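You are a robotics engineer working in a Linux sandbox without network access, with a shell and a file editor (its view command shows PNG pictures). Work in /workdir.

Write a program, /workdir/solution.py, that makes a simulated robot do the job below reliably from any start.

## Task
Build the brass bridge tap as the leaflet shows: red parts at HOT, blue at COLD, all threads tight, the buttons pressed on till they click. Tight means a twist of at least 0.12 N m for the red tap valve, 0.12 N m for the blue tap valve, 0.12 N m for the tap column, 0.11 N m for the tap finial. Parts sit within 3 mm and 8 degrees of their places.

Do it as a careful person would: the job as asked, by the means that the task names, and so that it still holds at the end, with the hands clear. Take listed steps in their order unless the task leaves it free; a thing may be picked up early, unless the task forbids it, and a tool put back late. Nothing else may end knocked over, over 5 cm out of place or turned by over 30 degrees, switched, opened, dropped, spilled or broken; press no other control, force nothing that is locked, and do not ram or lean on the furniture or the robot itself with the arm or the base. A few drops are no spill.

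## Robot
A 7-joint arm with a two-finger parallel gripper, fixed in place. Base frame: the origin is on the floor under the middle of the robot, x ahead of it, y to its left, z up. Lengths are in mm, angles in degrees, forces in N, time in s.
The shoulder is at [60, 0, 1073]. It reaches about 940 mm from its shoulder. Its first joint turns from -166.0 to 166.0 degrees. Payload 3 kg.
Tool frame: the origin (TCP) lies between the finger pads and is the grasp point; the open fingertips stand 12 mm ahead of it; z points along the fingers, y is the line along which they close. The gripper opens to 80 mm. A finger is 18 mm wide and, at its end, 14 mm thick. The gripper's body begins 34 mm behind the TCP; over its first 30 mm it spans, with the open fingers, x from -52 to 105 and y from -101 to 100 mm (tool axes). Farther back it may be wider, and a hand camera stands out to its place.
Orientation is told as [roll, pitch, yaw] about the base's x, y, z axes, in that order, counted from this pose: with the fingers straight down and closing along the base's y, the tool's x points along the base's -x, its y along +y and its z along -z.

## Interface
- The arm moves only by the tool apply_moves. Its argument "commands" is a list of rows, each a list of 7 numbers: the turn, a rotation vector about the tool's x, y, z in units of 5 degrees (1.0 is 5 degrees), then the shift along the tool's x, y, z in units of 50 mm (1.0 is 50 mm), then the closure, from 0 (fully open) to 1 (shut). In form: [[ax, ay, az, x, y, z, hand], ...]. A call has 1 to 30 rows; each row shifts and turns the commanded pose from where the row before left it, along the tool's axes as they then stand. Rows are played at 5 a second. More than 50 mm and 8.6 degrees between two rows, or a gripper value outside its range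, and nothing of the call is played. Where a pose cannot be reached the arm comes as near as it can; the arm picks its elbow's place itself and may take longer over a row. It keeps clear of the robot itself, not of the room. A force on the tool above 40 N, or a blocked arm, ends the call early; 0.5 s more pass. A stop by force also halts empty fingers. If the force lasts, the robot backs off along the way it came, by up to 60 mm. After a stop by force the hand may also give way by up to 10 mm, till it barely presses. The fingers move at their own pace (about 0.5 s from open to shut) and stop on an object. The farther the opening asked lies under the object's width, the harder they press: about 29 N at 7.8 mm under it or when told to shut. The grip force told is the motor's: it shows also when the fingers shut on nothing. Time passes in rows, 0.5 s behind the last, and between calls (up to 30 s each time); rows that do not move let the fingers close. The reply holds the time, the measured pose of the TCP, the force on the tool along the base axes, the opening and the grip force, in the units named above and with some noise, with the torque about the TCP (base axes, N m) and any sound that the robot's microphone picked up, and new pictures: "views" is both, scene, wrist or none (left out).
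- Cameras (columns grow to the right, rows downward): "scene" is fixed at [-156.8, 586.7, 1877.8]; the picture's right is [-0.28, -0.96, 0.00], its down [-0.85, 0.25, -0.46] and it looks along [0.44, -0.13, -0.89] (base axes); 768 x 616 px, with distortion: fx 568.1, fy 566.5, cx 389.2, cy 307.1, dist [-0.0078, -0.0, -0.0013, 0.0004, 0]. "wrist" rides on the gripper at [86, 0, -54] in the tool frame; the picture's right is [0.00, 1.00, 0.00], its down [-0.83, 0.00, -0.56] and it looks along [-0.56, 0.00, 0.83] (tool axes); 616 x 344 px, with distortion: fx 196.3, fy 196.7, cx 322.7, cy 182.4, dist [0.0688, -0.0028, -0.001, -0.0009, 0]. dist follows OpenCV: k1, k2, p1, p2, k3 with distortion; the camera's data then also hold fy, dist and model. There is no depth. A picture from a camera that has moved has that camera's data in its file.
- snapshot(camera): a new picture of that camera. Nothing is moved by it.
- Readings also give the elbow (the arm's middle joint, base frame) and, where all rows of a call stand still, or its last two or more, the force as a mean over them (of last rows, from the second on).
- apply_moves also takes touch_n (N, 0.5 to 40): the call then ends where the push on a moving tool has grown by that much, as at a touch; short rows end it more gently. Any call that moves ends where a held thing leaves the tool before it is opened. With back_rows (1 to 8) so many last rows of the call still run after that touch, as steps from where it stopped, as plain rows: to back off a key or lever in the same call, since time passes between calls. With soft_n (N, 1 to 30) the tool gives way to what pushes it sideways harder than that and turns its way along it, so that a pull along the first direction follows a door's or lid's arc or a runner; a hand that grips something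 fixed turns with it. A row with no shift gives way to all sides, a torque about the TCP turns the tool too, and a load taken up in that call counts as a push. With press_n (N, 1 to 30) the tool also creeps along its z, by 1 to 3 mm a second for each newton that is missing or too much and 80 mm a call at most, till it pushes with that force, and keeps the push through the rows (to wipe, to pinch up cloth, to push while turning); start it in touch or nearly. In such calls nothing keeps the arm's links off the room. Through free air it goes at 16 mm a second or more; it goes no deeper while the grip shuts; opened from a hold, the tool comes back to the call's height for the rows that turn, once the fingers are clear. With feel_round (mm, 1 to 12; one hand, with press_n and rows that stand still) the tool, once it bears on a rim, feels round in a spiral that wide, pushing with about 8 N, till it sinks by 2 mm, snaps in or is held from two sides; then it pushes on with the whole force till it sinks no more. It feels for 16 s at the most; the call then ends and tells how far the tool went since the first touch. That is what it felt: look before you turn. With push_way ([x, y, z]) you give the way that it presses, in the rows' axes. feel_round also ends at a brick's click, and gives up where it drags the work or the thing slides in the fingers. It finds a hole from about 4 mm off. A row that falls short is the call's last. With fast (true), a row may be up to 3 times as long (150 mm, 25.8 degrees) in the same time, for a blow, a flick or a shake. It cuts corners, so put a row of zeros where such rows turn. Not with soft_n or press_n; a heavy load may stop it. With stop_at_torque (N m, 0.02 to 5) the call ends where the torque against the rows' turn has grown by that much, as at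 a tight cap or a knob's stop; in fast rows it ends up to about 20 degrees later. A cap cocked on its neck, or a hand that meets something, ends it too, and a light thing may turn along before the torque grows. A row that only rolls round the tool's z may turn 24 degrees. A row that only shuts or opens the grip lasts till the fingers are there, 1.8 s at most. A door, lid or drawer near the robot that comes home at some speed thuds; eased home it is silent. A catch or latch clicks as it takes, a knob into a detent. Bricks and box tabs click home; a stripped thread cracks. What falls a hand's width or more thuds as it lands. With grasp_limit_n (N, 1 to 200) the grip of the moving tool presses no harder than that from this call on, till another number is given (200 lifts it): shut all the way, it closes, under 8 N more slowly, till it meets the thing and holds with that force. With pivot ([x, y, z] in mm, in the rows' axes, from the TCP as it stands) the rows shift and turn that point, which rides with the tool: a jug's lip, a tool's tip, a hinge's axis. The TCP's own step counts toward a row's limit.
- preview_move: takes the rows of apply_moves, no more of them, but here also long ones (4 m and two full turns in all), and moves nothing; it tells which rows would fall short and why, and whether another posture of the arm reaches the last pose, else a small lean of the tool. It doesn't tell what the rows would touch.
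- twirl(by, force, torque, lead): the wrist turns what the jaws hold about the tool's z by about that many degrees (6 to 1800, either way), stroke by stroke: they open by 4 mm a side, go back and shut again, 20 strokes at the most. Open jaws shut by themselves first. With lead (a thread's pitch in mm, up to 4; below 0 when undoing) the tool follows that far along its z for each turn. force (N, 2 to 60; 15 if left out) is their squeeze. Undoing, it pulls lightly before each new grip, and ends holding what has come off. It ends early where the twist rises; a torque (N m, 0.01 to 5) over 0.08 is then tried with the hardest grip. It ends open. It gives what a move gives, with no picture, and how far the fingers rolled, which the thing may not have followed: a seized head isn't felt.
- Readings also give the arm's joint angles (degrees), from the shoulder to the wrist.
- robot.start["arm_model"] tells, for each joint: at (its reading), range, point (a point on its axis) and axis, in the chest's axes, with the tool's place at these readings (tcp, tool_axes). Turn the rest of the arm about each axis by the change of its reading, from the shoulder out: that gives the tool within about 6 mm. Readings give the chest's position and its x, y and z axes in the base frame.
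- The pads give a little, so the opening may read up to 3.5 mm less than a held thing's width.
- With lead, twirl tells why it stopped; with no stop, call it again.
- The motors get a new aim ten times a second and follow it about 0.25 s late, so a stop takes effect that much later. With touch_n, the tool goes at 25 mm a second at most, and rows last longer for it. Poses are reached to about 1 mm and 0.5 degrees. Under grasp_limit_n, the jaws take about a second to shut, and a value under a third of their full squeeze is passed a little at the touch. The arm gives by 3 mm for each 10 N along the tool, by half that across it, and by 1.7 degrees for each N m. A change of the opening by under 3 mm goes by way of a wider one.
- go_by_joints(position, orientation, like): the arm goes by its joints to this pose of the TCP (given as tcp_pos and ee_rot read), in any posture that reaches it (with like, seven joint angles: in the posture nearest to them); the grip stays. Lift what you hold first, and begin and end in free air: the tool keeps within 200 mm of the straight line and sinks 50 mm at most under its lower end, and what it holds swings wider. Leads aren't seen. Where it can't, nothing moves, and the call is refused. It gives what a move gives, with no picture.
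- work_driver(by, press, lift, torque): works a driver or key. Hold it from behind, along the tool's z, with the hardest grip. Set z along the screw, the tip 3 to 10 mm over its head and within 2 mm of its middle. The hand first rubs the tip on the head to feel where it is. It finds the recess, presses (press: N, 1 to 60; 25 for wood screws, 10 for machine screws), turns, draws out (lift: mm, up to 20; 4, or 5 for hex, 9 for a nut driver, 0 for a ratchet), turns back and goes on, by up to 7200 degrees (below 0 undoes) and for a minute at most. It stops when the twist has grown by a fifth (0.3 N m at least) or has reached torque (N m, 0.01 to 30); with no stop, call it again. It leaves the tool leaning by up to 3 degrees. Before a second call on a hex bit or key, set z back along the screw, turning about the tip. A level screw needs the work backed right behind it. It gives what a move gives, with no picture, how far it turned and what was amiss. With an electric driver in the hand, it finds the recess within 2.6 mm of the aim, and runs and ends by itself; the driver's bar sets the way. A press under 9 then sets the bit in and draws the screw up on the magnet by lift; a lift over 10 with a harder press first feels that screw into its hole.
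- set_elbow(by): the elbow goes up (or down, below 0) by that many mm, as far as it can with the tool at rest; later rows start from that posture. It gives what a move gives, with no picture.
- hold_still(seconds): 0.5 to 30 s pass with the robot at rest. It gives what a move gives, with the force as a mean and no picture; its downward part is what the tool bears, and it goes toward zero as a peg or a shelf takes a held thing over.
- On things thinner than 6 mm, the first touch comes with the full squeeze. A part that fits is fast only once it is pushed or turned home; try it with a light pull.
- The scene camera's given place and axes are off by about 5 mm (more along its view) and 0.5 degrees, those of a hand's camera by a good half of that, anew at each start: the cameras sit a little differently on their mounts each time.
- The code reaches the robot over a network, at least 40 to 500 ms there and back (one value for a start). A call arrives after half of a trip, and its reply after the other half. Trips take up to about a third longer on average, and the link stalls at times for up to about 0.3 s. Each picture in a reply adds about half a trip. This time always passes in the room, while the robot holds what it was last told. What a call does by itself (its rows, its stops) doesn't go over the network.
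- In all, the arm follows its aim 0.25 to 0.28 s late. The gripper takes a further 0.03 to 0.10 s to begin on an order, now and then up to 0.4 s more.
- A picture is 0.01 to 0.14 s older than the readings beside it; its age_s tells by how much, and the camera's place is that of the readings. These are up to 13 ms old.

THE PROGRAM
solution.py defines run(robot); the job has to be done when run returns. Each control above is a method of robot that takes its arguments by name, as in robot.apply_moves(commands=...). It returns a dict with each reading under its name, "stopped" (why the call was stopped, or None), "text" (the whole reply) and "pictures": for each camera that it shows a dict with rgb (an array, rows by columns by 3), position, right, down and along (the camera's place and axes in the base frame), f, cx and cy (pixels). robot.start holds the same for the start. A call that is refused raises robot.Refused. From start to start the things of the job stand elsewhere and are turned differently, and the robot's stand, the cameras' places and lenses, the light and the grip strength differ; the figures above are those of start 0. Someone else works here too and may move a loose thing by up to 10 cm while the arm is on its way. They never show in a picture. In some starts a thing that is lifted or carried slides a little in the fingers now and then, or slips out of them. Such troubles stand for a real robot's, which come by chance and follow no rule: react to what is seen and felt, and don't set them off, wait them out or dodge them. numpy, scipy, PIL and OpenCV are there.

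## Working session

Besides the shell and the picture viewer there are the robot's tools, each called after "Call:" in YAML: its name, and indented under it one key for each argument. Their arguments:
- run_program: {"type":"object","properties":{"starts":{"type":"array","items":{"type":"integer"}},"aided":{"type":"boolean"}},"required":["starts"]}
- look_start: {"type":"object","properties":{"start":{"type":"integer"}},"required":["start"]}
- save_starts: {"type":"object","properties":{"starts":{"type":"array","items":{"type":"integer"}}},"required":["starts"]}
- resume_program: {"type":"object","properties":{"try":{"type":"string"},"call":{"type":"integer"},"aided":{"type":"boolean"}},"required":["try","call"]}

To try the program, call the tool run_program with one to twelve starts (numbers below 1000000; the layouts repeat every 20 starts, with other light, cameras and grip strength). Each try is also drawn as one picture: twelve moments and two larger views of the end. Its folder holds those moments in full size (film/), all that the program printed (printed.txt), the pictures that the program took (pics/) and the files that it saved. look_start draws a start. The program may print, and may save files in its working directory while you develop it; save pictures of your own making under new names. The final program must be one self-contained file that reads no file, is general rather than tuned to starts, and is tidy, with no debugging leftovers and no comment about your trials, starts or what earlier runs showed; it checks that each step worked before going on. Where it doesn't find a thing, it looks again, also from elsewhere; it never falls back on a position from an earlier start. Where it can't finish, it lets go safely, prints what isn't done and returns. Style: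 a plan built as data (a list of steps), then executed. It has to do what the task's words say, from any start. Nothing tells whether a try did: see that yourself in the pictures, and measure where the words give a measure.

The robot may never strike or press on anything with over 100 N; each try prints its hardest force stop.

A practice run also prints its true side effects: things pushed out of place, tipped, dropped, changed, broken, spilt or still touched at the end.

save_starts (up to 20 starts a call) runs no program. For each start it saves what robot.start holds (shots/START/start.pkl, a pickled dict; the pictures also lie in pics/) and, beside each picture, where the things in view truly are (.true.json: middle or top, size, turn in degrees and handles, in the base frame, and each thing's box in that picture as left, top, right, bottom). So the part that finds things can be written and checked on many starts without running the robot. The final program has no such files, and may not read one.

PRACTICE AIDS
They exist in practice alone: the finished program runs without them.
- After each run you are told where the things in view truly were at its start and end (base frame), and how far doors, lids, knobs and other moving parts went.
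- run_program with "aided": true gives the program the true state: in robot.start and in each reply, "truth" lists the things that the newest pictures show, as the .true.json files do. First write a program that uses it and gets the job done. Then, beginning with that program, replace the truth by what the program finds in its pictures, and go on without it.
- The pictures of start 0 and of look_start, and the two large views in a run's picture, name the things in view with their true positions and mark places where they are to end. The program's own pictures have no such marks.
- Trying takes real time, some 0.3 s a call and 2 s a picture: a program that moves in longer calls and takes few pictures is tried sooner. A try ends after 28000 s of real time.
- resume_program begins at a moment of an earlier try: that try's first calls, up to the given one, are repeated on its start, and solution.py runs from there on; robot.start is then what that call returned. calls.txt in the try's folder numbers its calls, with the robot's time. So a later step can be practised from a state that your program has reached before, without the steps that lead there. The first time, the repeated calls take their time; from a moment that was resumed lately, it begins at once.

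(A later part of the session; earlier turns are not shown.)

```bash
cd /workdir && wc -l src/* && cat src/a_head.py src/b_geometry.py src/c_parts.py
```

```text
    15 src/a_head.py
   273 src/b_geometry.py
   216 src/c_parts.py
   178 src/d_vision.py
   339 src/e_fit.py
   202 src/f_world.py
   187 src/g_arm.py
   350 src/h_plan.py
   236 src/i_hand.py
   101 src/j_survey.py
   423 src/k_job.py
  2520 total
"""Builds the brass bridge tap."""
import itertools
import re
from collections import Counter, defaultdict
from contextlib import suppress
from dataclasses import dataclass, field, replace
from functools import cached_property

import cv2
import numpy as np
from scipy import ndimage
from scipy.spatial import ConvexHull, cKDTree
from scipy.spatial.transform import Rotation


# ---------------------------------------------------------------- geometry

UP = np.array([0.0, 0.0, 1.0])


def vec(*values):
    return np.array(values, float)


def unit(v):
    v = np.asarray(v, float)
    return v / np.maximum(np.linalg.norm(v, axis=-1, keepdims=True), 1e-9)


def dot(a, b):
    return np.sum(a * b, axis=-1)


def within(distance, point, others):
    """Which of some other points lie this near a point, seen from above."""
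    return [np.linalg.norm((other - point)[:2]) < distance for other in others]


def turn(axis, degrees):
    """Rotation matrix about an axis."""
    return turns(unit(axis) * degrees)


def rot_z(degrees):
    return turn(UP, degrees)


def swing(a, b):
    """Shortest rotation that takes direction a to direction b."""
    axis = np.cross(a, b)
    if np.linalg.norm(axis) < 1e-9:
        axis = np.cross(a, vec(0.6, 0.8, 0.01))
    return turn(axis, angle_between(a, b))


def turns(rotation_vectors):
    return Rotation.from_rotvec(rotation_vectors, degrees=True).as_matrix()


def angle_between(a, b):
    return np.degrees(np.arccos(np.clip(dot(unit(a), unit(b)), -1, 1)))


def wrap(degrees, period=360.0):
    return (degrees + period / 2) % period - period / 2


def heading(v):
    return np.degrees(np.arctan2(v[..., 1], v[..., 0]))


def level(degrees):
    """Horizontal unit vector with this heading."""
    return vec(np.cos(np.radians(degrees)), np.sin(np.radians(degrees)), 0)


def spread_directions(count):
    """Unit vectors spread evenly over the sphere."""
    z = np.linspace(1, -1, count)
    angles = np.arange(count) * np.pi * (3 - np.sqrt(5))
    ring = np.sqrt(1 - z * z)
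    return np.stack([ring * np.cos(angles), ring * np.sin(angles), z], axis=1)


def ramp(values, middle, width):
    """Runs from -1 to 1 as the values pass the middle."""
    return np.clip((values - middle) / width, -1, 1)


class Pose:
    """A rigid placement: position p in mm and rotation matrix R."""

    def __init__(self, p=(0, 0, 0), R=np.eye(3)):
        self.p = np.array(p, float)
        self.R = np.array(R, float)

    def __matmul__(self, other):
        return Pose(self.p + self.R @ other.p, self.R @ other.R)

    def inverse(self):
        return Pose(-self.R.T @ self.p, self.R.T)

    def to_world(self, points):
        return np.asarray(points, float) @ self.R.T + self.p

    def to_local(self, points):
        return (np.asarray(points, float) - self.p) @ self.R

    def moved(self, shift):
        return Pose(self.p + shift, self.R)

    def turned(self, R, about):
        return Pose(about + R @ (self.p - about), R @ self.R)

    def at(self, height):
        """The point on the own z axis at this height."""
        return self.p + height * self.axis

    def angle_to(self, other):
        return np.degrees(Rotation.from_matrix(self.R.T @ other.R).magnitude())

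    @property
    def axis(self):
        return self.R[:, 2]

    @property
    def tilt(self):
        return angle_between(self.axis, UP)

    @property
    def yaw(self):
        return heading(swing(self.axis, UP) @ self.R[:, 0])


# ---------------------------------------------------------------- solids

BRASS, SHADED_BRASS, WHITE, BLACK, RED, BLUE, WALNUT, WOOD = range(8)
SIGHT_LINES = spread_directions(150)


def subdivide(points, spacing):
    """A polyline with extra points, so that no piece is longer than spacing."""
    points = np.asarray(points, float)
    pieces = [np.linspace(a, b, int(np.ceil(np.linalg.norm(b - a) / spacing)), endpoint=False)
              for a, b in zip(points[:-1], points[1:])]
    return np.vstack(pieces + [points[-1:]])


def loft(outline, profile, spacing=2.0):
    """Vertex grid of a closed outline in xy that is scaled along a (scale, z) profile."""
    profile = subdivide(profile, spacing)
    xy = profile[:, None, :1] * outline[None]
    return np.dstack([xy, np.repeat(profile[:, 1:], len(outline), axis=1)])


def circle(count):
    angles = np.arange(count) * 2 * np.pi / count
    return np.stack([np.cos(angles), np.sin(angles)], axis=1)


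def lathe(profile, spacing=2.0):
    """Turned solid; the (radius, z) profile runs up on the outside and down in a bore."""
    widest = max(radius for radius, _ in profile)
    return loft(circle(int(np.clip(widest * 3.5, 24, 56))), profile, spacing)


def hex_prism(profile):
    corners = circle(6)[:, ::-1][::-1] / np.cos(np.pi / 6)
    return loft(subdivide(np.vstack([corners, corners[:1]]), 0.2)[:-1], profile)


def slab(length, width, bottom, top, spacing=4.0):
    """A box round the z axis."""
    corners = vec((1, -1), (1, 1), (-1, 1), (-1, -1), (1, -1)) * (length, width) / 2
    size = max(length, width) / 2
    profile = [(0, bottom), (size, bottom), (size, top), (0, top)]
    return loft(subdivide(corners, spacing)[:-1] / size, profile, spacing)


def tube(path, radius):
    """A round tube along a path in the xz plane, given as (x, z) points."""
    path = np.insert(subdivide(path, 2.0), 1, 0, axis=1)
    side = vec(0, 1, 0)
    normal = np.cross(side, unit(np.gradient(path, axis=0)))
    ring = circle(28) * radius
    return path[:, None] + ring[None, :, :1] * normal[:, None] + ring[None, :, 1:] * side


class Shape:
    """A solid made of (material, vertex grid) skins, ready to yield its contours in a view."""

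    def __init__(self, skins, voxel=0.6):
        edges, faces = zip(*(self._edges_and_faces(grid, material) for material, grid in skins))
        self.mid, self.tangent, self.n1, self.n2, self.crease, self.material = map(
            np.concatenate, zip(*edges))
        self.points, self.normals, self.point_material, self.area = map(np.concatenate, zip(*faces))
        corners = np.vstack([grid.reshape(-1, 3) for _, grid in skins])
        self.low, self.high = corners.min(0), corners.max(0)
        self.centre = (self.low + self.high) / 2
        self.radius = np.linalg.norm(corners - self.centre, axis=1).max()
        self.hull = corners[ConvexHull(corners).vertices]
        self.pieces = [grid[row:row + 5, ::max(1, grid.shape[1] // 60)].reshape(-1, 3)
                       for material, grid in skins if material < WALNUT for row in range(0, len(grid) - 1, 4)]
        self.voxel = voxel
        self.shell = self._voxelise(skins)

    @staticmethod
    def _edges_and_faces(grid, material):
        following = np.roll(grid, -1, axis=1)
        cross = np.cross(following[1:] - grid[:-1], grid[1:] - following[:-1])
        normal = unit(cross)
        centre = (grid[:-1] + grid[1:] + following[:-1] + following[1:]) / 4
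        above = np.concatenate([normal, normal[-1:]])
        below = np.concatenate([normal[:1], normal])
        rings = ((grid + following) / 2, following - grid, below, above)
        ribs = ((grid[:-1] + grid[1:]) / 2, grid[1:] - grid[:-1], np.roll(normal, 1, axis=1), normal)
        mid, tangent, n1, n2 = (np.concatenate([a.reshape(-1, 3), b.reshape(-1, 3)])
                                for a, b in zip(rings, ribs))
        crease = dot(n1, n2) < np.cos(np.radians(33))
        keep = (dot(n1, n2) < 0.99999) & (np.linalg.norm(tangent, axis=1) > 0.2)
        edges = (mid[keep], unit(tangent[keep]), n1[keep], n2[keep], crease[keep],
                 np.full(keep.sum(), material))
        area = np.linalg.norm(cross, axis=-1).ravel() / 2
        return edges, (centre.reshape(-1, 3), normal.reshape(-1, 3), np.full(len(area), material), area)

    def _voxelise(self, skins):
        """Marks a layer of cells just under the surface: enough to stop a ray."""
        shell = np.zeros(((self.high - self.low) / self.voxel).astype(int) + 3, bool)
        for _, grid in skins:
            following = np.roll(grid, -1, axis=1)
            normal = unit(np.cross(following[1:] - grid[:-1], grid[1:] - following[:-1]))
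            for a, b in itertools.product(np.linspace(0.1, 0.9, 5), repeat=2):
                lower = grid[:-1] * (1 - a) + following[:-1] * a
                upper = grid[1:] * (1 - a) + following[1:] * a
                for depth in (1.0, 1.8):
                    inner = lower * (1 - b) + upper * b - normal * depth * self.voxel
                    shell[self._cells(inner, shell.shape)] = True
        shell[[0, -1]] = shell[:, [0, -1]] = shell[:, :, [0, -1]] = False
        return shell

    def _cells(self, points, size):
        cells = np.clip(((points - self.low) / self.voxel + 1).astype(int), 0, np.array(size) - 1)
        return cells[..., 0], cells[..., 1], cells[..., 2]

    def blocks(self, points, eye):
        """Which points this solid hides from the eye; all in the solid's own frame."""
        way = unit(eye - points)
        way[way == 0] = 1e-9
        a, b = (self.low - points) / way, (self.high - points) / way
        enter = np.maximum(np.minimum(a, b).max(1), 0)
        leave = np.minimum(np.maximum(a, b).min(1), np.linalg.norm(eye - points, axis=1))
        hidden = np.zeros(len(points), bool)
        near = np.flatnonzero(leave > enter)
        if len(near):
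            steps = np.arange(0, (leave - enter)[near].max(), 1.3 * self.voxel)
            run = np.minimum(enter[near, None] + steps, leave[near, None])
            samples = points[near, None] + run[..., None] * way[near, None]
            hidden[near] = self.shell[self._cells(samples, self.shell.shape)].any(1)
        return hidden

    def contours(self, eye, limit):
        """Visible outline and crease points with their normals across the line of sight."""
        sight = eye - self.mid
        front1, front2 = dot(self.n1, sight) > 0, dot(self.n2, sight) > 0
        outline = front1 != front2
        index = np.flatnonzero(outline | (front1 & self.crease))
        if len(index) > limit:
            index = index[np.linspace(0, len(index) - 1, limit).astype(int)]
        sight, outward = unit(sight[index]), unit(self.n1[index] + self.n2[index])
        across = unit(np.cross(self.tangent[index], sight))
        across *= np.where(dot(across, outward) < 0, -1, 1)[:, None]
        grazing = unit(outward - dot(outward, sight)[:, None] * sight)
        normal = np.where(self.crease[index, None], across, grazing)
        seen = ~self.blocks(self.mid[index] + outward * self.voxel * 0.7, eye)
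        index = index[seen]
        return self.mid[index], normal[seen], self.material[index], outline[index]

    @cached_property
    def patches(self):
        """Surface samples, their materials and the area that each shows along every sight line."""
        count = int(np.clip(self.radius * 7, 130, 420))
        total = np.cumsum(self.area)
        index = np.searchsorted(total, (np.arange(count) + np.arange(count) * 0.618034 % 1) / count * total[-1])
        points, normals = self.points[index], self.normals[index]
        shown = np.maximum(SIGHT_LINES @ normals.T, 0) * total[-1] / count
        for areas, line in zip(shown, SIGHT_LINES):
            areas[self.blocks(points + normals * self.voxel, line * 1e4)] = 0
        return points.astype(np.float32), self.point_material[index], shown.astype(np.float32)
# ---------------------------------------------------------------- the kit's shapes

POST_SPACING = 85.0
RIM_HEIGHT = 90.0
BASE_SIZE = (270.0, 110.0, 24.0)
LABEL_PLACES = {RED: vec(-85.5, -43, 24), BLUE: vec(85.5, -43, 24)}
BOARD_SIZE = (250.0, 200.0, 12.0)
PEG_PLACE = vec(-80, 70, 12)
BLOCK_SIZE = (150.0, 180.0, 18.0)
LEAFLET_WIDTH = 420.0
SPOUT_PATH = [(14, 16.9), (37, 16.2), (46, 15.6), (52, 16), (57, 17.7), (61.5, 21), (69.9, 31.9),
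              (78.7, 45.1), (84, 52), (89, 56.2), (94, 58.2), (100, 59.3), (114.7, 60.7),
              (120.5, 60), (125.5, 57.8), (130, 54.2), (134, 49.3), (140.5, 37.8), (145, 28)]


def bridge_skins():
    cup = [(16.2, 58), (18.1, 68), (18.1, 90), (9.4, 90), (9.4, 70)]
    post = lathe([(26, 24), (26, 26), (14.8, 31.5), (12.5, 37), (13.4, 46)] + cup)
    return [(BRASS, post - (POST_SPACING, 0, 0)), (BRASS, post + (POST_SPACING, 0, 0)),
            (BRASS, lathe([(0, 45), (7.8, 46), (12.7, 50.5)] + cup)),
            (BRASS, tube([(-72, 56.5), (-13, 56.5)], 8.2)), (BRASS, tube([(13, 56.5), (72, 56.5)], 8.2))]


def body_shape():
    plate = [(WALNUT, slab(BASE_SIZE[0] - 1, BASE_SIZE[1] - 1, 0, BASE_SIZE[2] - 0.5))]
    labels = [(colour, slab(50, 18, -0.4, 0) + place) for colour, place in LABEL_PLACES.items()]
    return Shape(bridge_skins() + plate + labels, voxel=1.2)


def seat_shape():
    return Shape([(WHITE, lathe([(6, 0), (8, 0), (9, 1), (9, 11), (8, 12), (4.6, 12), (4.6, 0), (6, 0)]))])


def valve_shape(colour):
    return Shape([(BRASS, lathe([(0, 0), (7.2, 0), (8.2, 1), (8.2, 9)])),
                  (BRASS, hex_prism([(8, 9), (11, 9), (11, 21), (8, 21)])),
                  (colour, lathe([(8.9, 21), (8.9, 26.8), (4.4, 26.8)])),
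                  (BRASS, lathe([(4.4, 26.8), (4.4, 56.8), (3.6, 57.8), (0, 57.8)]))])


def cover_shape():
    return Shape([(BRASS, lathe([(16, 0), (17.4, 0), (18.1, 1.6), (17.4, 3), (17.4, 12), (17, 16),
                                 (15.7, 20), (13.3, 23.6), (10.6, 25.7), (10.6, 27.2), (4.5, 27.2),
                                 (4.5, 22), (14, 16), (14, 0), (16, 0)]))])


def handle_shape():
    arm = lathe([(3.8, 9), (3.4, 14), (3.7, 18), (5.3, 21), (6, 23.5), (5.3, 26), (3, 28), (0, 28.5)])
    hub = lathe([(4.9, 0), (10.8, 0), (10.8, 15.8), (4.9, 15.8), (4.9, 0)])
    return Shape([(BRASS, hub)] + [
        (BRASS, Pose((0, 0, 8), rot_z(90 * k) @ turn(vec(0, 1, 0), 90)).to_world(arm)) for k in range(4)])


def button_shape(colour):
    return Shape([(colour, lathe([(0, 8), (4.6, 8), (4.6, 3)])),
                  (BRASS, lathe([(4.6, 3), (4.6, 0), (10.4, 0), (10.4, 0.2)])),
                  (SHADED_BRASS, lathe([(10.4, 0.2), (10.4, 4.2), (9.7, 4.2)])),
                  (colour, lathe([(10, 4.2), (10, 11), (9.2, 12.9), (7, 14.5), (3.7, 15.6), (0, 16)]))])


def column_shape():
    return Shape([(BRASS, lathe([(0, 0), (8, 0), (8, 8.8), (16.4, 8.8), (16.4, 12.2), (11.8, 16.4),
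                                 (11.6, 29.7), (13.2, 33.1), (11.4, 37.9), (11.2, 54.1), (14.7, 57.9),
                                 (14.7, 63), (6.1, 63), (6.1, 117.5), (4, 118.3), (3.8, 128),
                                 (0, 128)]))], voxel=0.8)


def seal_shape():
    return Shape([(BLACK, lathe([(10, 0), (13.5, 0), (13.5, 8.4), (6.6, 8.4), (6.6, 0), (10, 0)]))])


def spout_shape():
    hub = lathe([(8, 0), (14.2, 0), (14.2, 2), (16.2, 9.2), (17.6, 18.2), (16.3, 26.8), (14.2, 34),
                 (14.2, 36.4), (8, 36.4), (7, 35.4), (7, 1), (8, 0)])
    nozzle = Pose((145.8, 0, 25), turn(vec(0, 1, 0), -22)).to_world(
        lathe([(0, 0), (9.6, 0), (9.6, 7.5), (7.5, 8.5)]))
    return Shape([(BRASS, hub), (BRASS, tube(SPOUT_PATH, 7.5)), (BRASS, nozzle)], voxel=0.9)


def spout_flank(pose):
    """The spout's own direction that points up once it has fallen onto its lower side."""
    return unit(vec(-0.048, np.copysign(1, pose.R[2, 1]), -0.113))


def finial_shape():
    return Shape([(BRASS, lathe([(4, 9), (4, 0), (12.7, 0), (12.7, 10.6), (8.7, 14.7), (4.5, 18.9),
                                 (5, 21), (7.1, 24.3), (7.9, 27.4), (7.3, 29.7), (5.9, 31.8),
                                 (3.2, 34), (0, 35)]))])


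def board_shape(length, width, height):
    return Shape([(WOOD, slab(length, width, 0, height))], voxel=2.0)


def leaflet_shape():
    """The leaning sheet and its foot, both behind its lower edge on the x axis."""
    sheet = slab(LEAFLET_WIDTH, 307, -2, 0) + (0, 153.5, 0)
    foot = slab(LEAFLET_WIDTH, 170, 0, 2, spacing=10) + (0, 88, 0)
    return Shape([(WHITE, sheet @ turn(vec(1, 0, 0), 60).T), (WHITE, foot)], voxel=3.0)


@dataclass
class Grip:
    """A band for the pads to close across.

    They need clear_width to get round it, and on it may close to slack under its width.
    """
    start: np.ndarray
    end: np.ndarray
    width: float
    flats: tuple = ()
    clear_width: float = 0.0
    slack: float = 4.5

    @property
    def middle(self):
        return (self.start + self.end) / 2

    def covered(self, tool):
        """How many mm of the band lie between the pads."""
        x, _, z = tool.to_local(np.linspace(self.start, self.end, 24)).T
        return np.mean((np.abs(x) < 8) & (z > -8) & (z < 11.8)) * np.linalg.norm(self.end - self.start)


def band(bottom, top, width, **details):
    return Grip(bottom * UP, top * UP, width, **details)


@dataclass(eq=False)
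class Kind:
    """What is known of a sort of thing.

    Its colours give it away in pictures, near its height anchor. It looks the same after a turn by
    period (0: by any turn), and also upside down if it flips. Let go, it rights itself from a
    tilt of up to steady. For fitting it is held by its first grip with the TCP at held_at.
    """
    name: str
    shape: Shape
    count: int = 1
    colours: tuple = (BRASS,)
    anchor: float = 0.0
    period: float = 0.0
    flips: bool = False
    steady: float = 0.0
    held_at: np.ndarray = None
    grips: list = ()
    rest: np.ndarray = field(default_factory=lambda: np.eye(3))

    @property
    def topples(self):
        return self.steady < 20


def valve_kind(name, colour):
    return Kind(name, valve_shape(colour), 1, (colour, BRASS), 24, period=60, steady=6, held_at=27.5 * UP,
                grips=[band(9, 21, 22, flats=range(0, 360, 60), clear_width=26), band(9, 21, 24),
                       band(32, 52, 8.8, clear_width=16)])


def button_kind(name, colour):
    return Kind(name, button_shape(colour), 1, (colour, BRASS), 10, steady=30, held_at=15 * UP, grips=[band(0, 11, 21.4)])


SEAT = Kind("seat", seat_shape(), 2, (WHITE,), 6, flips=True, steady=30, held_at=17 * UP, grips=[band(1, 11, 18)])
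RED_VALVE, BLUE_VALVE = valve_kind("red valve", RED), valve_kind("blue valve", BLUE)
COVER = Kind("cover", cover_shape(), 2, (BRASS,), 13, steady=35, held_at=19.5 * UP, grips=[band(1, 16, 35)])
HANDLE = Kind("handle", handle_shape(), 2, (BRASS,), 8, period=90, flips=True, steady=45, held_at=15 * UP,
              grips=[band(3, 13, 27, flats=range(45, 360, 90), clear_width=44, slack=8)])
BUTTONS = RED_BUTTON, BLUE_BUTTON = button_kind("red button", RED), button_kind("blue button", BLUE)
COLUMN = Kind("column", column_shape(), 1, (BRASS,), 30, steady=3, held_at=99 * UP,
              grips=[band(88, 110, 12.2), band(68, 88, 12.2), band(39, 53, 23)])
SEAL = Kind("seal", seal_shape(), 2, (BLACK,), 4.3, flips=True, steady=45, held_at=14.5 * UP,
            grips=[band(0, 8.6, 27.6)])
SPOUT = Kind("spout", spout_shape(), 1, (BRASS,), 18, period=360, steady=4, held_at=vec(70, 0, 37.5),
             grips=[Grip(vec(63, 0, 22), vec(77, 0, 42), 15), Grip(vec(28, 0, 16.3), vec(48, 0, 16), 15)],
             rest=turn(vec(0, 1, 0), 10))
SPOUT_HUB = band(28, 36.4, 32, flats=(-20, 0, 20, 160, 180, 200))
FINIAL = Kind("finial", finial_shape(), 1, (BRASS,), 10, steady=28, held_at=15 * UP, grips=[band(0, 10.6, 25.4)])
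PARTS = [SEAT, RED_VALVE, BLUE_VALVE, COVER, HANDLE, RED_BUTTON, BLUE_BUTTON, COLUMN, SEAL, SPOUT, FINIAL]

BODY = Kind("body", body_shape(), period=360)
BRIDGE = Shape(bridge_skins(), voxel=1.2)
LEAFLET = Kind("leaflet", leaflet_shape(), period=360)
BOARD = Kind("parts board", board_shape(*BOARD_SIZE), period=180)
BLOCK = Kind("parts block", board_shape(*BLOCK_SIZE), period=180)
PEG = Kind("peg", Shape([(WOOD, lathe([(6, 0), (6, 28), (0, 28)]))]))


@dataclass(eq=False)
class Thing:
    kind: Kind
    pose: Pose
    clarity: float = 0.5

    @property
    def shape(self):
        return self.kind.shape

    @property
    def centre(self):
        return self.pose.to_world(self.shape.centre)

    @property
    def surface(self):
        return self.pose.to_world(self.shape.points)

    def rested(self, top, height):
        """The same thing with one of its own directions turned up, and its lowest point at a height."""
        pose = self.pose.turned(swing(self.pose.R @ top, UP), self.centre)
        return Thing(self.kind, pose.moved((height - pose.to_world(self.shape.hull)[:, 2].min()) * UP))

    def near(self, point, distance):
        return np.linalg.norm(self.centre - point) < self.shape.radius + distance

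    def hides(self, points, eye):
        return self.shape.blocks(self.pose.to_local(points), self.pose.to_local(eye))
```

```bash
cd /workdir && cat src/k_job.py
```

```text
# ---------------------------------------------------------------- the job

TWISTS = (0.2, 0.2, 0.2, 0.2, 0.17, 0.15, 0.15)
LEAST_TWIST = 0.145
STROKE = 140
DRAG = 24.0
HOT, MIDDLE, COLD = -POST_SPACING, 0.0, POST_SPACING


@dataclass(eq=False)
class Step:
    """A part and its post, with the heights of its foot over the table.

    The part first meets the tap at entry and stays on by itself below safe. The hand takes it down
    to release, and it ends at home, or seems to by up to rise. It is screwed in if it has a lead.
    If its turn matters, it has a yaw, and a play by which it may miss that.
    """
    kind: Kind
    post: float
    entry: float
    safe: float
    release: float
    home: float
    rise: float = 2.6
    lead: float = 0.0
    yaw: float = None
    play: float = 5.0
    clicks: bool = False

    def __str__(self):
        place = {HOT: "HOT", MIDDLE: "the middle post", COLD: "COLD"}[self.post]
        return f"{self.kind.name} at {place}"

    @property
    def falls(self):
        """Whether the part goes the last of its way by its weight."""
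        return self.release > self.home and not self.lead

    def pose(self, body, height, spin=0.0):
        return body.pose @ Pose((self.post, 0, height), rot_z((self.yaw or 0) + spin))


# The finial drags the spout clockwise as it gets tight, and comes loose if the spout is turned back.
# So the spout is first set ahead by DRAG, and comes up again at the end to be turned the rest of the way.
SPOUT_STEP = Step(SPOUT, MIDDLE, entry=210, safe=170, release=154, home=155, rise=6, yaw=-90, play=1.5)
PLAN = [
    Step(SEAT, HOT, entry=90, safe=88, release=86.6, home=68),
    Step(SEAT, COLD, entry=90, safe=88, release=86.6, home=68),
    Step(RED_VALVE, HOT, entry=90, safe=89.3, release=88, home=82.3, lead=2.0),
    Step(BLUE_VALVE, COLD, entry=90, safe=89.3, release=88, home=82.3, lead=2.0),
    Step(COVER, HOT, entry=140, safe=110, release=90, home=90),
    Step(COVER, COLD, entry=140, safe=110, release=90, home=90),
    Step(HANDLE, HOT, entry=140, safe=128, release=117, home=117, yaw=0),
    Step(HANDLE, COLD, entry=140, safe=128, release=117, home=117, yaw=0),
    Step(RED_BUTTON, HOT, entry=140, safe=136.5, release=133, home=133, clicks=True),
    Step(BLUE_BUTTON, COLD, entry=140, safe=136.5, release=133, home=133, clicks=True),
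    Step(COLUMN, MIDDLE, entry=90, safe=89.3, release=88, home=82.3, lead=2.0),
    Step(SEAL, MIDDLE, entry=210, safe=203, release=168, home=145.3),
    SPOUT_STEP,
    Step(SEAL, MIDDLE, entry=210, safe=203, release=191, home=192.3, rise=3.5),
    Step(FINIAL, MIDDLE, entry=210, safe=209.3, release=208, home=200.8, lead=1.25),
    SPOUT_STEP,
]


class Builder:
    """Carries out the steps of a plan one by one."""

    def __init__(self, hand, plan):
        self.hand, self.arm, self.world, self.planner = hand, hand.arm, hand.world, hand.planner
        self.plan = plan
        self.placed = {}
        self.begun, self.fast, self.done = set(), set(), set()
        self.shifts = Counter()

    def build(self):
        for step in self.plan:
            self.carry_out(step)
        for _ in range(4):
            disturbed = self.disturbed()
            if not disturbed:
                return
            for step in disturbed:
                with suppress(Impasse):
                    self.carry_out(step)

    def carry_out(self, step):
        """Works at a step till a look at its post shows that it is done."""
        for _ in range(16):
            try:
                if self.hand.held:
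                    self.hand.put_down(self.coming())
                if step in self.begun and self.examine(step):
                    return
                if self.hand.lost_at is not None:
                    self.hand.look_about(self.hand.lost_at)
                if step in self.placed:
                    self.retake(step)
                else:
                    self.make_room(step)
                    self.fetch(step)
                    self.insert(step)
                self.fasten(step)
                if self.confirm(step, [self.withdraw(step)]):
                    return
            except Setback as setback:
                print(f"{step}: {setback}")
        raise Impasse(f"the {step} does not come right")

    def over(self, step):
        """The steps whose parts go onto the same post, over a step's own."""
        return [other for other in self.plan if other.post == step.post and other.home > step.home]

    def ahead(self, step):
        """How far a part is to be set ahead of its yaw, for a nut over it that is yet to be tightened."""
        pending = any(other.lead and other not in self.fast for other in self.over(step))
        return DRAG if pending and step.yaw is not None else 0.0

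    def spins(self, step, pose):
        """How far a part is turned about its post, and the nearest turn with which it is right."""
        spin = pose.yaw - self.world.body.pose.yaw - (step.yaw or 0)
        return spin, spin if step.yaw is None else spin - wrap(spin - self.ahead(step), step.kind.period)

    # Getting hold of a part

    def coming(self, until=None):
        """The parts that the plan will add before a step, or in all, in their places."""
        steps = self.plan[:self.plan.index(until)] if until else self.plan
        return [Thing(step.kind, step.pose(self.world.body, step.home, spin)) for step in steps
                if step not in self.placed for spin in {0, self.ahead(step)}]

    def in_the_way(self, thing, step):
        """Whether the hand would hit a loose part while it works at a post."""
        palm = step.pose(self.world.body, step.home).to_world(step.kind.held_at) + 28 * UP
        offsets = thing.surface - palm
        near = np.linalg.norm(offsets[:, :2], axis=1) < HAND_REACH + 10
        return thing.kind is not step.kind and np.any(near & (offsets[:, 2] > 0))

    def gets_shut_in(self, thing):
        """Whether the growing tap would keep the hand from a loose part."""
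        coming = self.coming([step for step in self.plan if step.kind is thing.kind][-1])
        if not coming or not thing.near(self.world.body.centre, 250):
            return False
        grasp = self.planner.fitting_grasp(thing, self.arm.pose, self.planner.relief(self.world.loose, coming))
        return not grasp

    def make_room(self, step):
        for _ in range(6):
            awkward = [thing for thing in self.world.loose if self.shifts[thing.kind] < 3 * thing.kind.count
                       and (self.in_the_way(thing, step) or self.gets_shut_in(thing))]
            if not awkward:
                return
            self.shifts[awkward[0].kind] += 1
            thing = self.hand.inspect(awkward[0])
            if thing:
                self.shift(thing)

    def fitting_grasp(self, thing):
        return self.planner.fitting_grasp(thing, self.arm.pose, self.planner.relief([thing]), either_way=False)

    def fetch(self, step):
        """Takes a part in the grasp for fitting it, first setting it down better if need be."""
        for _ in range(6):
            options = [(thing, self.fitting_grasp(thing)) for thing in self.hand.search(step.kind)]
            costs = [(grasp.cost if grasp else 20) - 20 * thing.clarity for thing, grasp in options]
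            thing, grasp = cheapest_first(options, costs)[0]
            thing = self.hand.inspect(thing, grasp and thing.pose @ grasp.tool)
            if thing:
                grasp = self.fitting_grasp(thing)
                if grasp:
                    return self.hand.pick(thing, grasp)
                self.shift(thing)
        raise Setback(f"the {step.kind.name} cannot be got hold of")

    def shift(self, thing, blocked=()):
        """Sets an inspected part down on a free spot, or else a neighbour that keeps the hand from it."""
        hand, planner = self.hand, self.planner

        def grasp_without(neighbours):
            return planner.moving_grasp(thing, self.arm.pose, planner.relief([thing, *neighbours]))
        grasp = grasp_without([])
        if grasp and grasp.slide is not None:
            return hand.slide(thing, grasp)
        if grasp:
            hand.pick(thing, grasp)
            return hand.put_down(self.coming(), blocked)
        blockers = [other for other in self.world.loose if other is not thing and other not in blocked
                    and other.near(thing.centre, HAND_REACH + 2 * thing.shape.radius)]
        if len(blocked) > 1 or not grasp_without(blockers):
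            raise Setback(f"there is no way to grasp the {thing.kind.name}")
        for other in sorted(blockers, key=lambda other: -np.linalg.norm(other.centre - thing.centre)):
            if grasp_without([rest for rest in blockers if rest is not other]):
                blockers.remove(other)
        blocker = hand.inspect(blockers[0])
        if blocker:
            self.shift(blocker, [*blocked, thing])

    # Bringing it onto its post

    def tool_for(self, step, height, spin):
        return step.pose(self.world.body, height, spin) @ self.hand.held.pose.inverse()

    def foot_height(self):
        return (self.arm.pose @ self.hand.held.pose).p[2] - self.world.floor

    def choose_spin(self, step):
        """The held part's turn on its post that suits the arm, keeps the hand clear and is right if it can be."""
        planner, relief = self.planner, self.planner.relief()
        spins = np.arange(0, 360, 15) + self.ahead(step)
        spins = spins[relief.clearance([self.tool_for(step, step.release, spin) for spin in spins], HAND_POINTS, 5) > 0]
        costs = planner.efforts(self.arm.pose, [self.tool_for(step, step.entry, spin) for spin in spins])
        if step.yaw is not None:
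            costs += np.abs(wrap(spins - self.ahead(step), step.kind.period))

        def poses(spin):
            stroke = [self.tool_for(step, step.release, spin - angle) for angle in range(0, STROKE + 1, 35)]
            return [self.tool_for(step, step.entry + 22, spin), *stroke[:None if step.lead else 1]]
        spin = planner.first_reachable(cheapest_first(spins, costs), poses, relief)
        if spin is None:
            raise Setback("the arm cannot bring it to its post like this")
        return spin

    def aim(self, step):
        """Holds the part just over its post, by a fresh look at both; gives its spin."""
        hand, arm = self.hand, self.arm
        tap_found = False
        for _ in range(4):
            spin = self.choose_spin(step)
            hover = self.tool_for(step, step.entry + 22, spin)
            hand.travel(hover, rest=1)
            view = arm.look()
            hand.measure_held(view)
            if not self.world.track_tap([view], [Thing(step.kind, arm.pose @ hand.held.pose)]) and not tap_found:
                hand.find_tap()
                tap_found = True
                continue
            better = self.tool_for(step, step.entry + 22, spin)
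            if np.linalg.norm(better.p - hover.p) < 6 and better.angle_to(hover) < 6:
                over = self.tool_for(step, step.entry + 4, spin)
                hand.check(arm.go(over, pace=6, touch_n=4))
                arm.settle(over)
                return spin
        raise Setback("it cannot be lined up with its post")

    def lower(self, step, spin, feel=True):
        """Takes the held part down its post; tells whether it may then be let go."""
        hand, arm = self.hand, self.arm
        unhindered = arm.go(self.tool_for(step, step.release - (1 if step.falls else 5), spin), pace=2.5, touch_n=5)
        hand.check()
        if unhindered:
            return step.falls
        if self.foot_height() > step.release + 1.3 and (feel or self.foot_height() < step.entry - 4):
            arm.play([], rest=10, press_n=5, feel_round=3, push_way=(-arm.pose.R[2]).round(3).tolist())
            hand.check()
            if step.lead and "it sank" in arm.stopped:
                return self.foot_height() < step.entry + 1
        return self.foot_height() < step.safe

    def insert(self, step):
        self.begun.add(step)
        self.arm.heard.clear()
        for attempt in range(3):
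            spin = self.aim(step)
            if self.lower(step, spin, feel=attempt > 0):
                return self.note(step, step.pose(self.world.body, step.home, spin))
            self.hand.check(self.arm.go(self.arm.pose.moved((step.entry + 8 - self.foot_height()) * UP), pace=4))
        raise Setback("it does not go onto its post")

    def retake(self, step):
        """Grips a part that sits wrong on its post, and turns and pushes it home."""
        hand, arm, part = self.hand, self.arm, self.placed[step]
        spin, right = self.spins(step, part.pose)
        if right > spin + 2.5:
            self.fast -= {other for other in self.over(step) if other.lead}
            spin, right = self.spins(step, part.pose)
        relief = self.planner.relief([part, *map(self.placed.get, self.over(step))])
        for share in (1, 0.5, 0.25):
            spins = np.linspace(spin, spin + share * (right - spin), int(abs(right - spin) / 5) + 2)
            places = [step.pose(self.world.body, step.release, angle) for angle in spins]
            grasp = self.planner.fitting_grasp(part, arm.pose, relief, places=places)
            if grasp:
                break
        else:
            raise Setback("it cannot be gripped on its post")
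        hand.close_on(part, grasp)
        try:
            if step.lead and step in self.fast:
                self.fast.remove(step)
                arm.call("twirl", by=-720, force=30, torque=2 * max(TWISTS), lead=-step.lead)
                raise Setback("it was tight before it was home")
            arm.go(*[self.tool_for(step, self.foot_height(), angle) for angle in spins], pace=3, touch_n=7)
            arm.heard.clear()
            self.lower(step, spins[-1])
        except Setback:
            hand.let_go()
            raise

    # Making it fast

    def fasten(self, step):
        """Screws the held part in or presses it on, if it needs that, and opens the fingers."""
        arm = self.arm
        self.hand.held = None
        if step.lead:
            return self.tighten(step)
        for force in (8, 18) if step.clicks else ():
            if "snap" not in arm.heard:
                arm.play([], rest=12, press_n=force)
        if "snap" in arm.heard:
            self.fast.add(step)
        arm.grip(arm.opening + 9)

    def tighten(self, step):
        """Screws a part home, with all the twist that the pads can give it before they slip."""
        arm = self.arm
        for twist in TWISTS:
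            arm.call("twirl", by=1800, force=round(400 / step.kind.grips[0].width), torque=twist, lead=step.lead)
            arm.width = arm.opening
            slipped_at = re.search(r"at about (\d+\.\d+)", arm.stopped)
            if "rose to the torque" in arm.stopped or slipped_at and float(slipped_at[1]) > LEAST_TWIST:
                return self.fast.add(step)
        raise Setback("it does not get tight")

    def withdraw(self, step):
        """Draws the fingers off a part, rises from its post and takes a look."""
        free = self.arm.pose.moved(-28 * self.arm.pose.axis)
        rise = max(step.entry + 50 - (free.p[2] - self.world.floor), 2)
        self.hand.check(self.arm.go(free, free.moved(rise * UP), pace=14, rest=1))
        return self.arm.look()

    # Checking

    def note(self, step, pose):
        """Keeps in mind where a step's part sits on the tap, or with no pose that it is not there."""
        if step in self.placed:
            self.world.tap.remove(self.placed.pop(step))
        if pose is not None:
            self.placed[step] = Thing(step.kind, pose)
            self.world.tap.append(self.placed[step])

    def gauge(self, step, views):
        """The pose in which the views show a step's part on its post, or None."""
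        world, kind = self.world, step.kind
        others = [thing for thing in world.tap if thing is not self.placed.get(step)]
        spins = [0] if step.yaw is None else range(0, kind.period, 6)
        poses = [step.pose(world.body, height, spin) for height in np.arange(step.home, step.entry + 3, 3.5)
                 for spin in spins]
        world.explain(views, [])
        score, pose = find_on_post(kind, poses, views, others, step.yaw is not None)
        stands_out = kind in (SPOUT, SEAT, SEAL, *BUTTONS)
        if score > (0.6 if stands_out else 0.8) - 0.15 * (step in self.placed):
            return pose
        in_bore = kind is SEAT and shows_in_bore(poses[0].at(kind.shape.high[2]), views, world.body)
        return poses[0] if in_bore else None

    def is_right(self, step, pose):
        spin, right = self.spins(step, pose)
        turned_right = abs(spin - right) < step.play + self.ahead(step) / 4
        low_enough = pose.p[2] - self.world.floor < (step.release if step.falls else step.home) + step.rise
        fast_enough = step in self.fast or not (step.lead or step.clicks)
        return turned_right and low_enough and fast_enough and pose.tilt < 6

    def confirm(self, step, views, final=False):
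        """Whether the views show a step as done. Only final ones may tell that its part is gone."""
        pose = self.gauge(step, views) if self.world.track_tap(views) or final else None
        if pose is not None or final:
            self.note(step, pose)
        self.done.discard(step)
        if pose is not None and self.is_right(step, pose):
            self.done.add(step)
        return step in self.done

    def examine(self, step):
        """Looks closely at a post from two sides; tells whether the step is done."""
        hand, world = self.hand, self.world
        for attempt in range(2):
            place = step.pose(world.body, max(step.home, RIM_HEIGHT)).to_world(step.kind.shape.centre)
            views = hand.look_round(place, 125 + 1.2 * step.kind.shape.radius)
            if attempt or world.track_tap(views):
                break
            hand.find_tap()
        if not self.confirm(step, views, final=True) and step not in self.placed:
            self.begun.discard(step)
            self.fast.discard(step)
            hand.lost_at = place if hand.lost_at is None else hand.lost_at
        return step in self.done

    def disturbed(self):
        """Takes a last look at the parts that can turn or come off; gives the steps that need work."""
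        views = self.hand.look_round(self.world.body.pose.at(160), 260)
        return [step for step in dict.fromkeys(self.plan)
                if (step.yaw is not None or not self.over(step)) and not self.confirm(step, views)]

    def undone(self):
        return [step for step in dict.fromkeys(self.plan) if step not in self.done or self.ahead(step)]

    def stand_clear(self):
        """Sets down what is still held and takes the hand up out of the way."""
        hand, arm = self.hand, self.arm
        try:
            if hand.held:
                hand.put_down([])
        except Setback:
            arm.go(arm.pose.moved((self.world.floor - arm.pose.p[2]) * UP), pace=4, touch_n=3)
            hand.let_go()
        arm.go(arm.pose.moved(max(self.world.floor + FREE_AIR - arm.pose.p[2], 0) * UP), pace=20)


def run(robot):
    arm = Arm(robot)
    hand = first_look(arm)
    if hand is None:
        print("Not done: the tap body was not found, so no part is fitted.")
        return
    builder = Builder(hand, PLAN)
    try:
        builder.build()
    except (Setback, Impasse) as trouble:
        print(f"Giving up: {trouble}")
    finally:
        builder.stand_clear()
        undone = ", ".join(map(str, builder.undone()))
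        print(f"Not done: {undone}" if undone else "The tap is built.")
```

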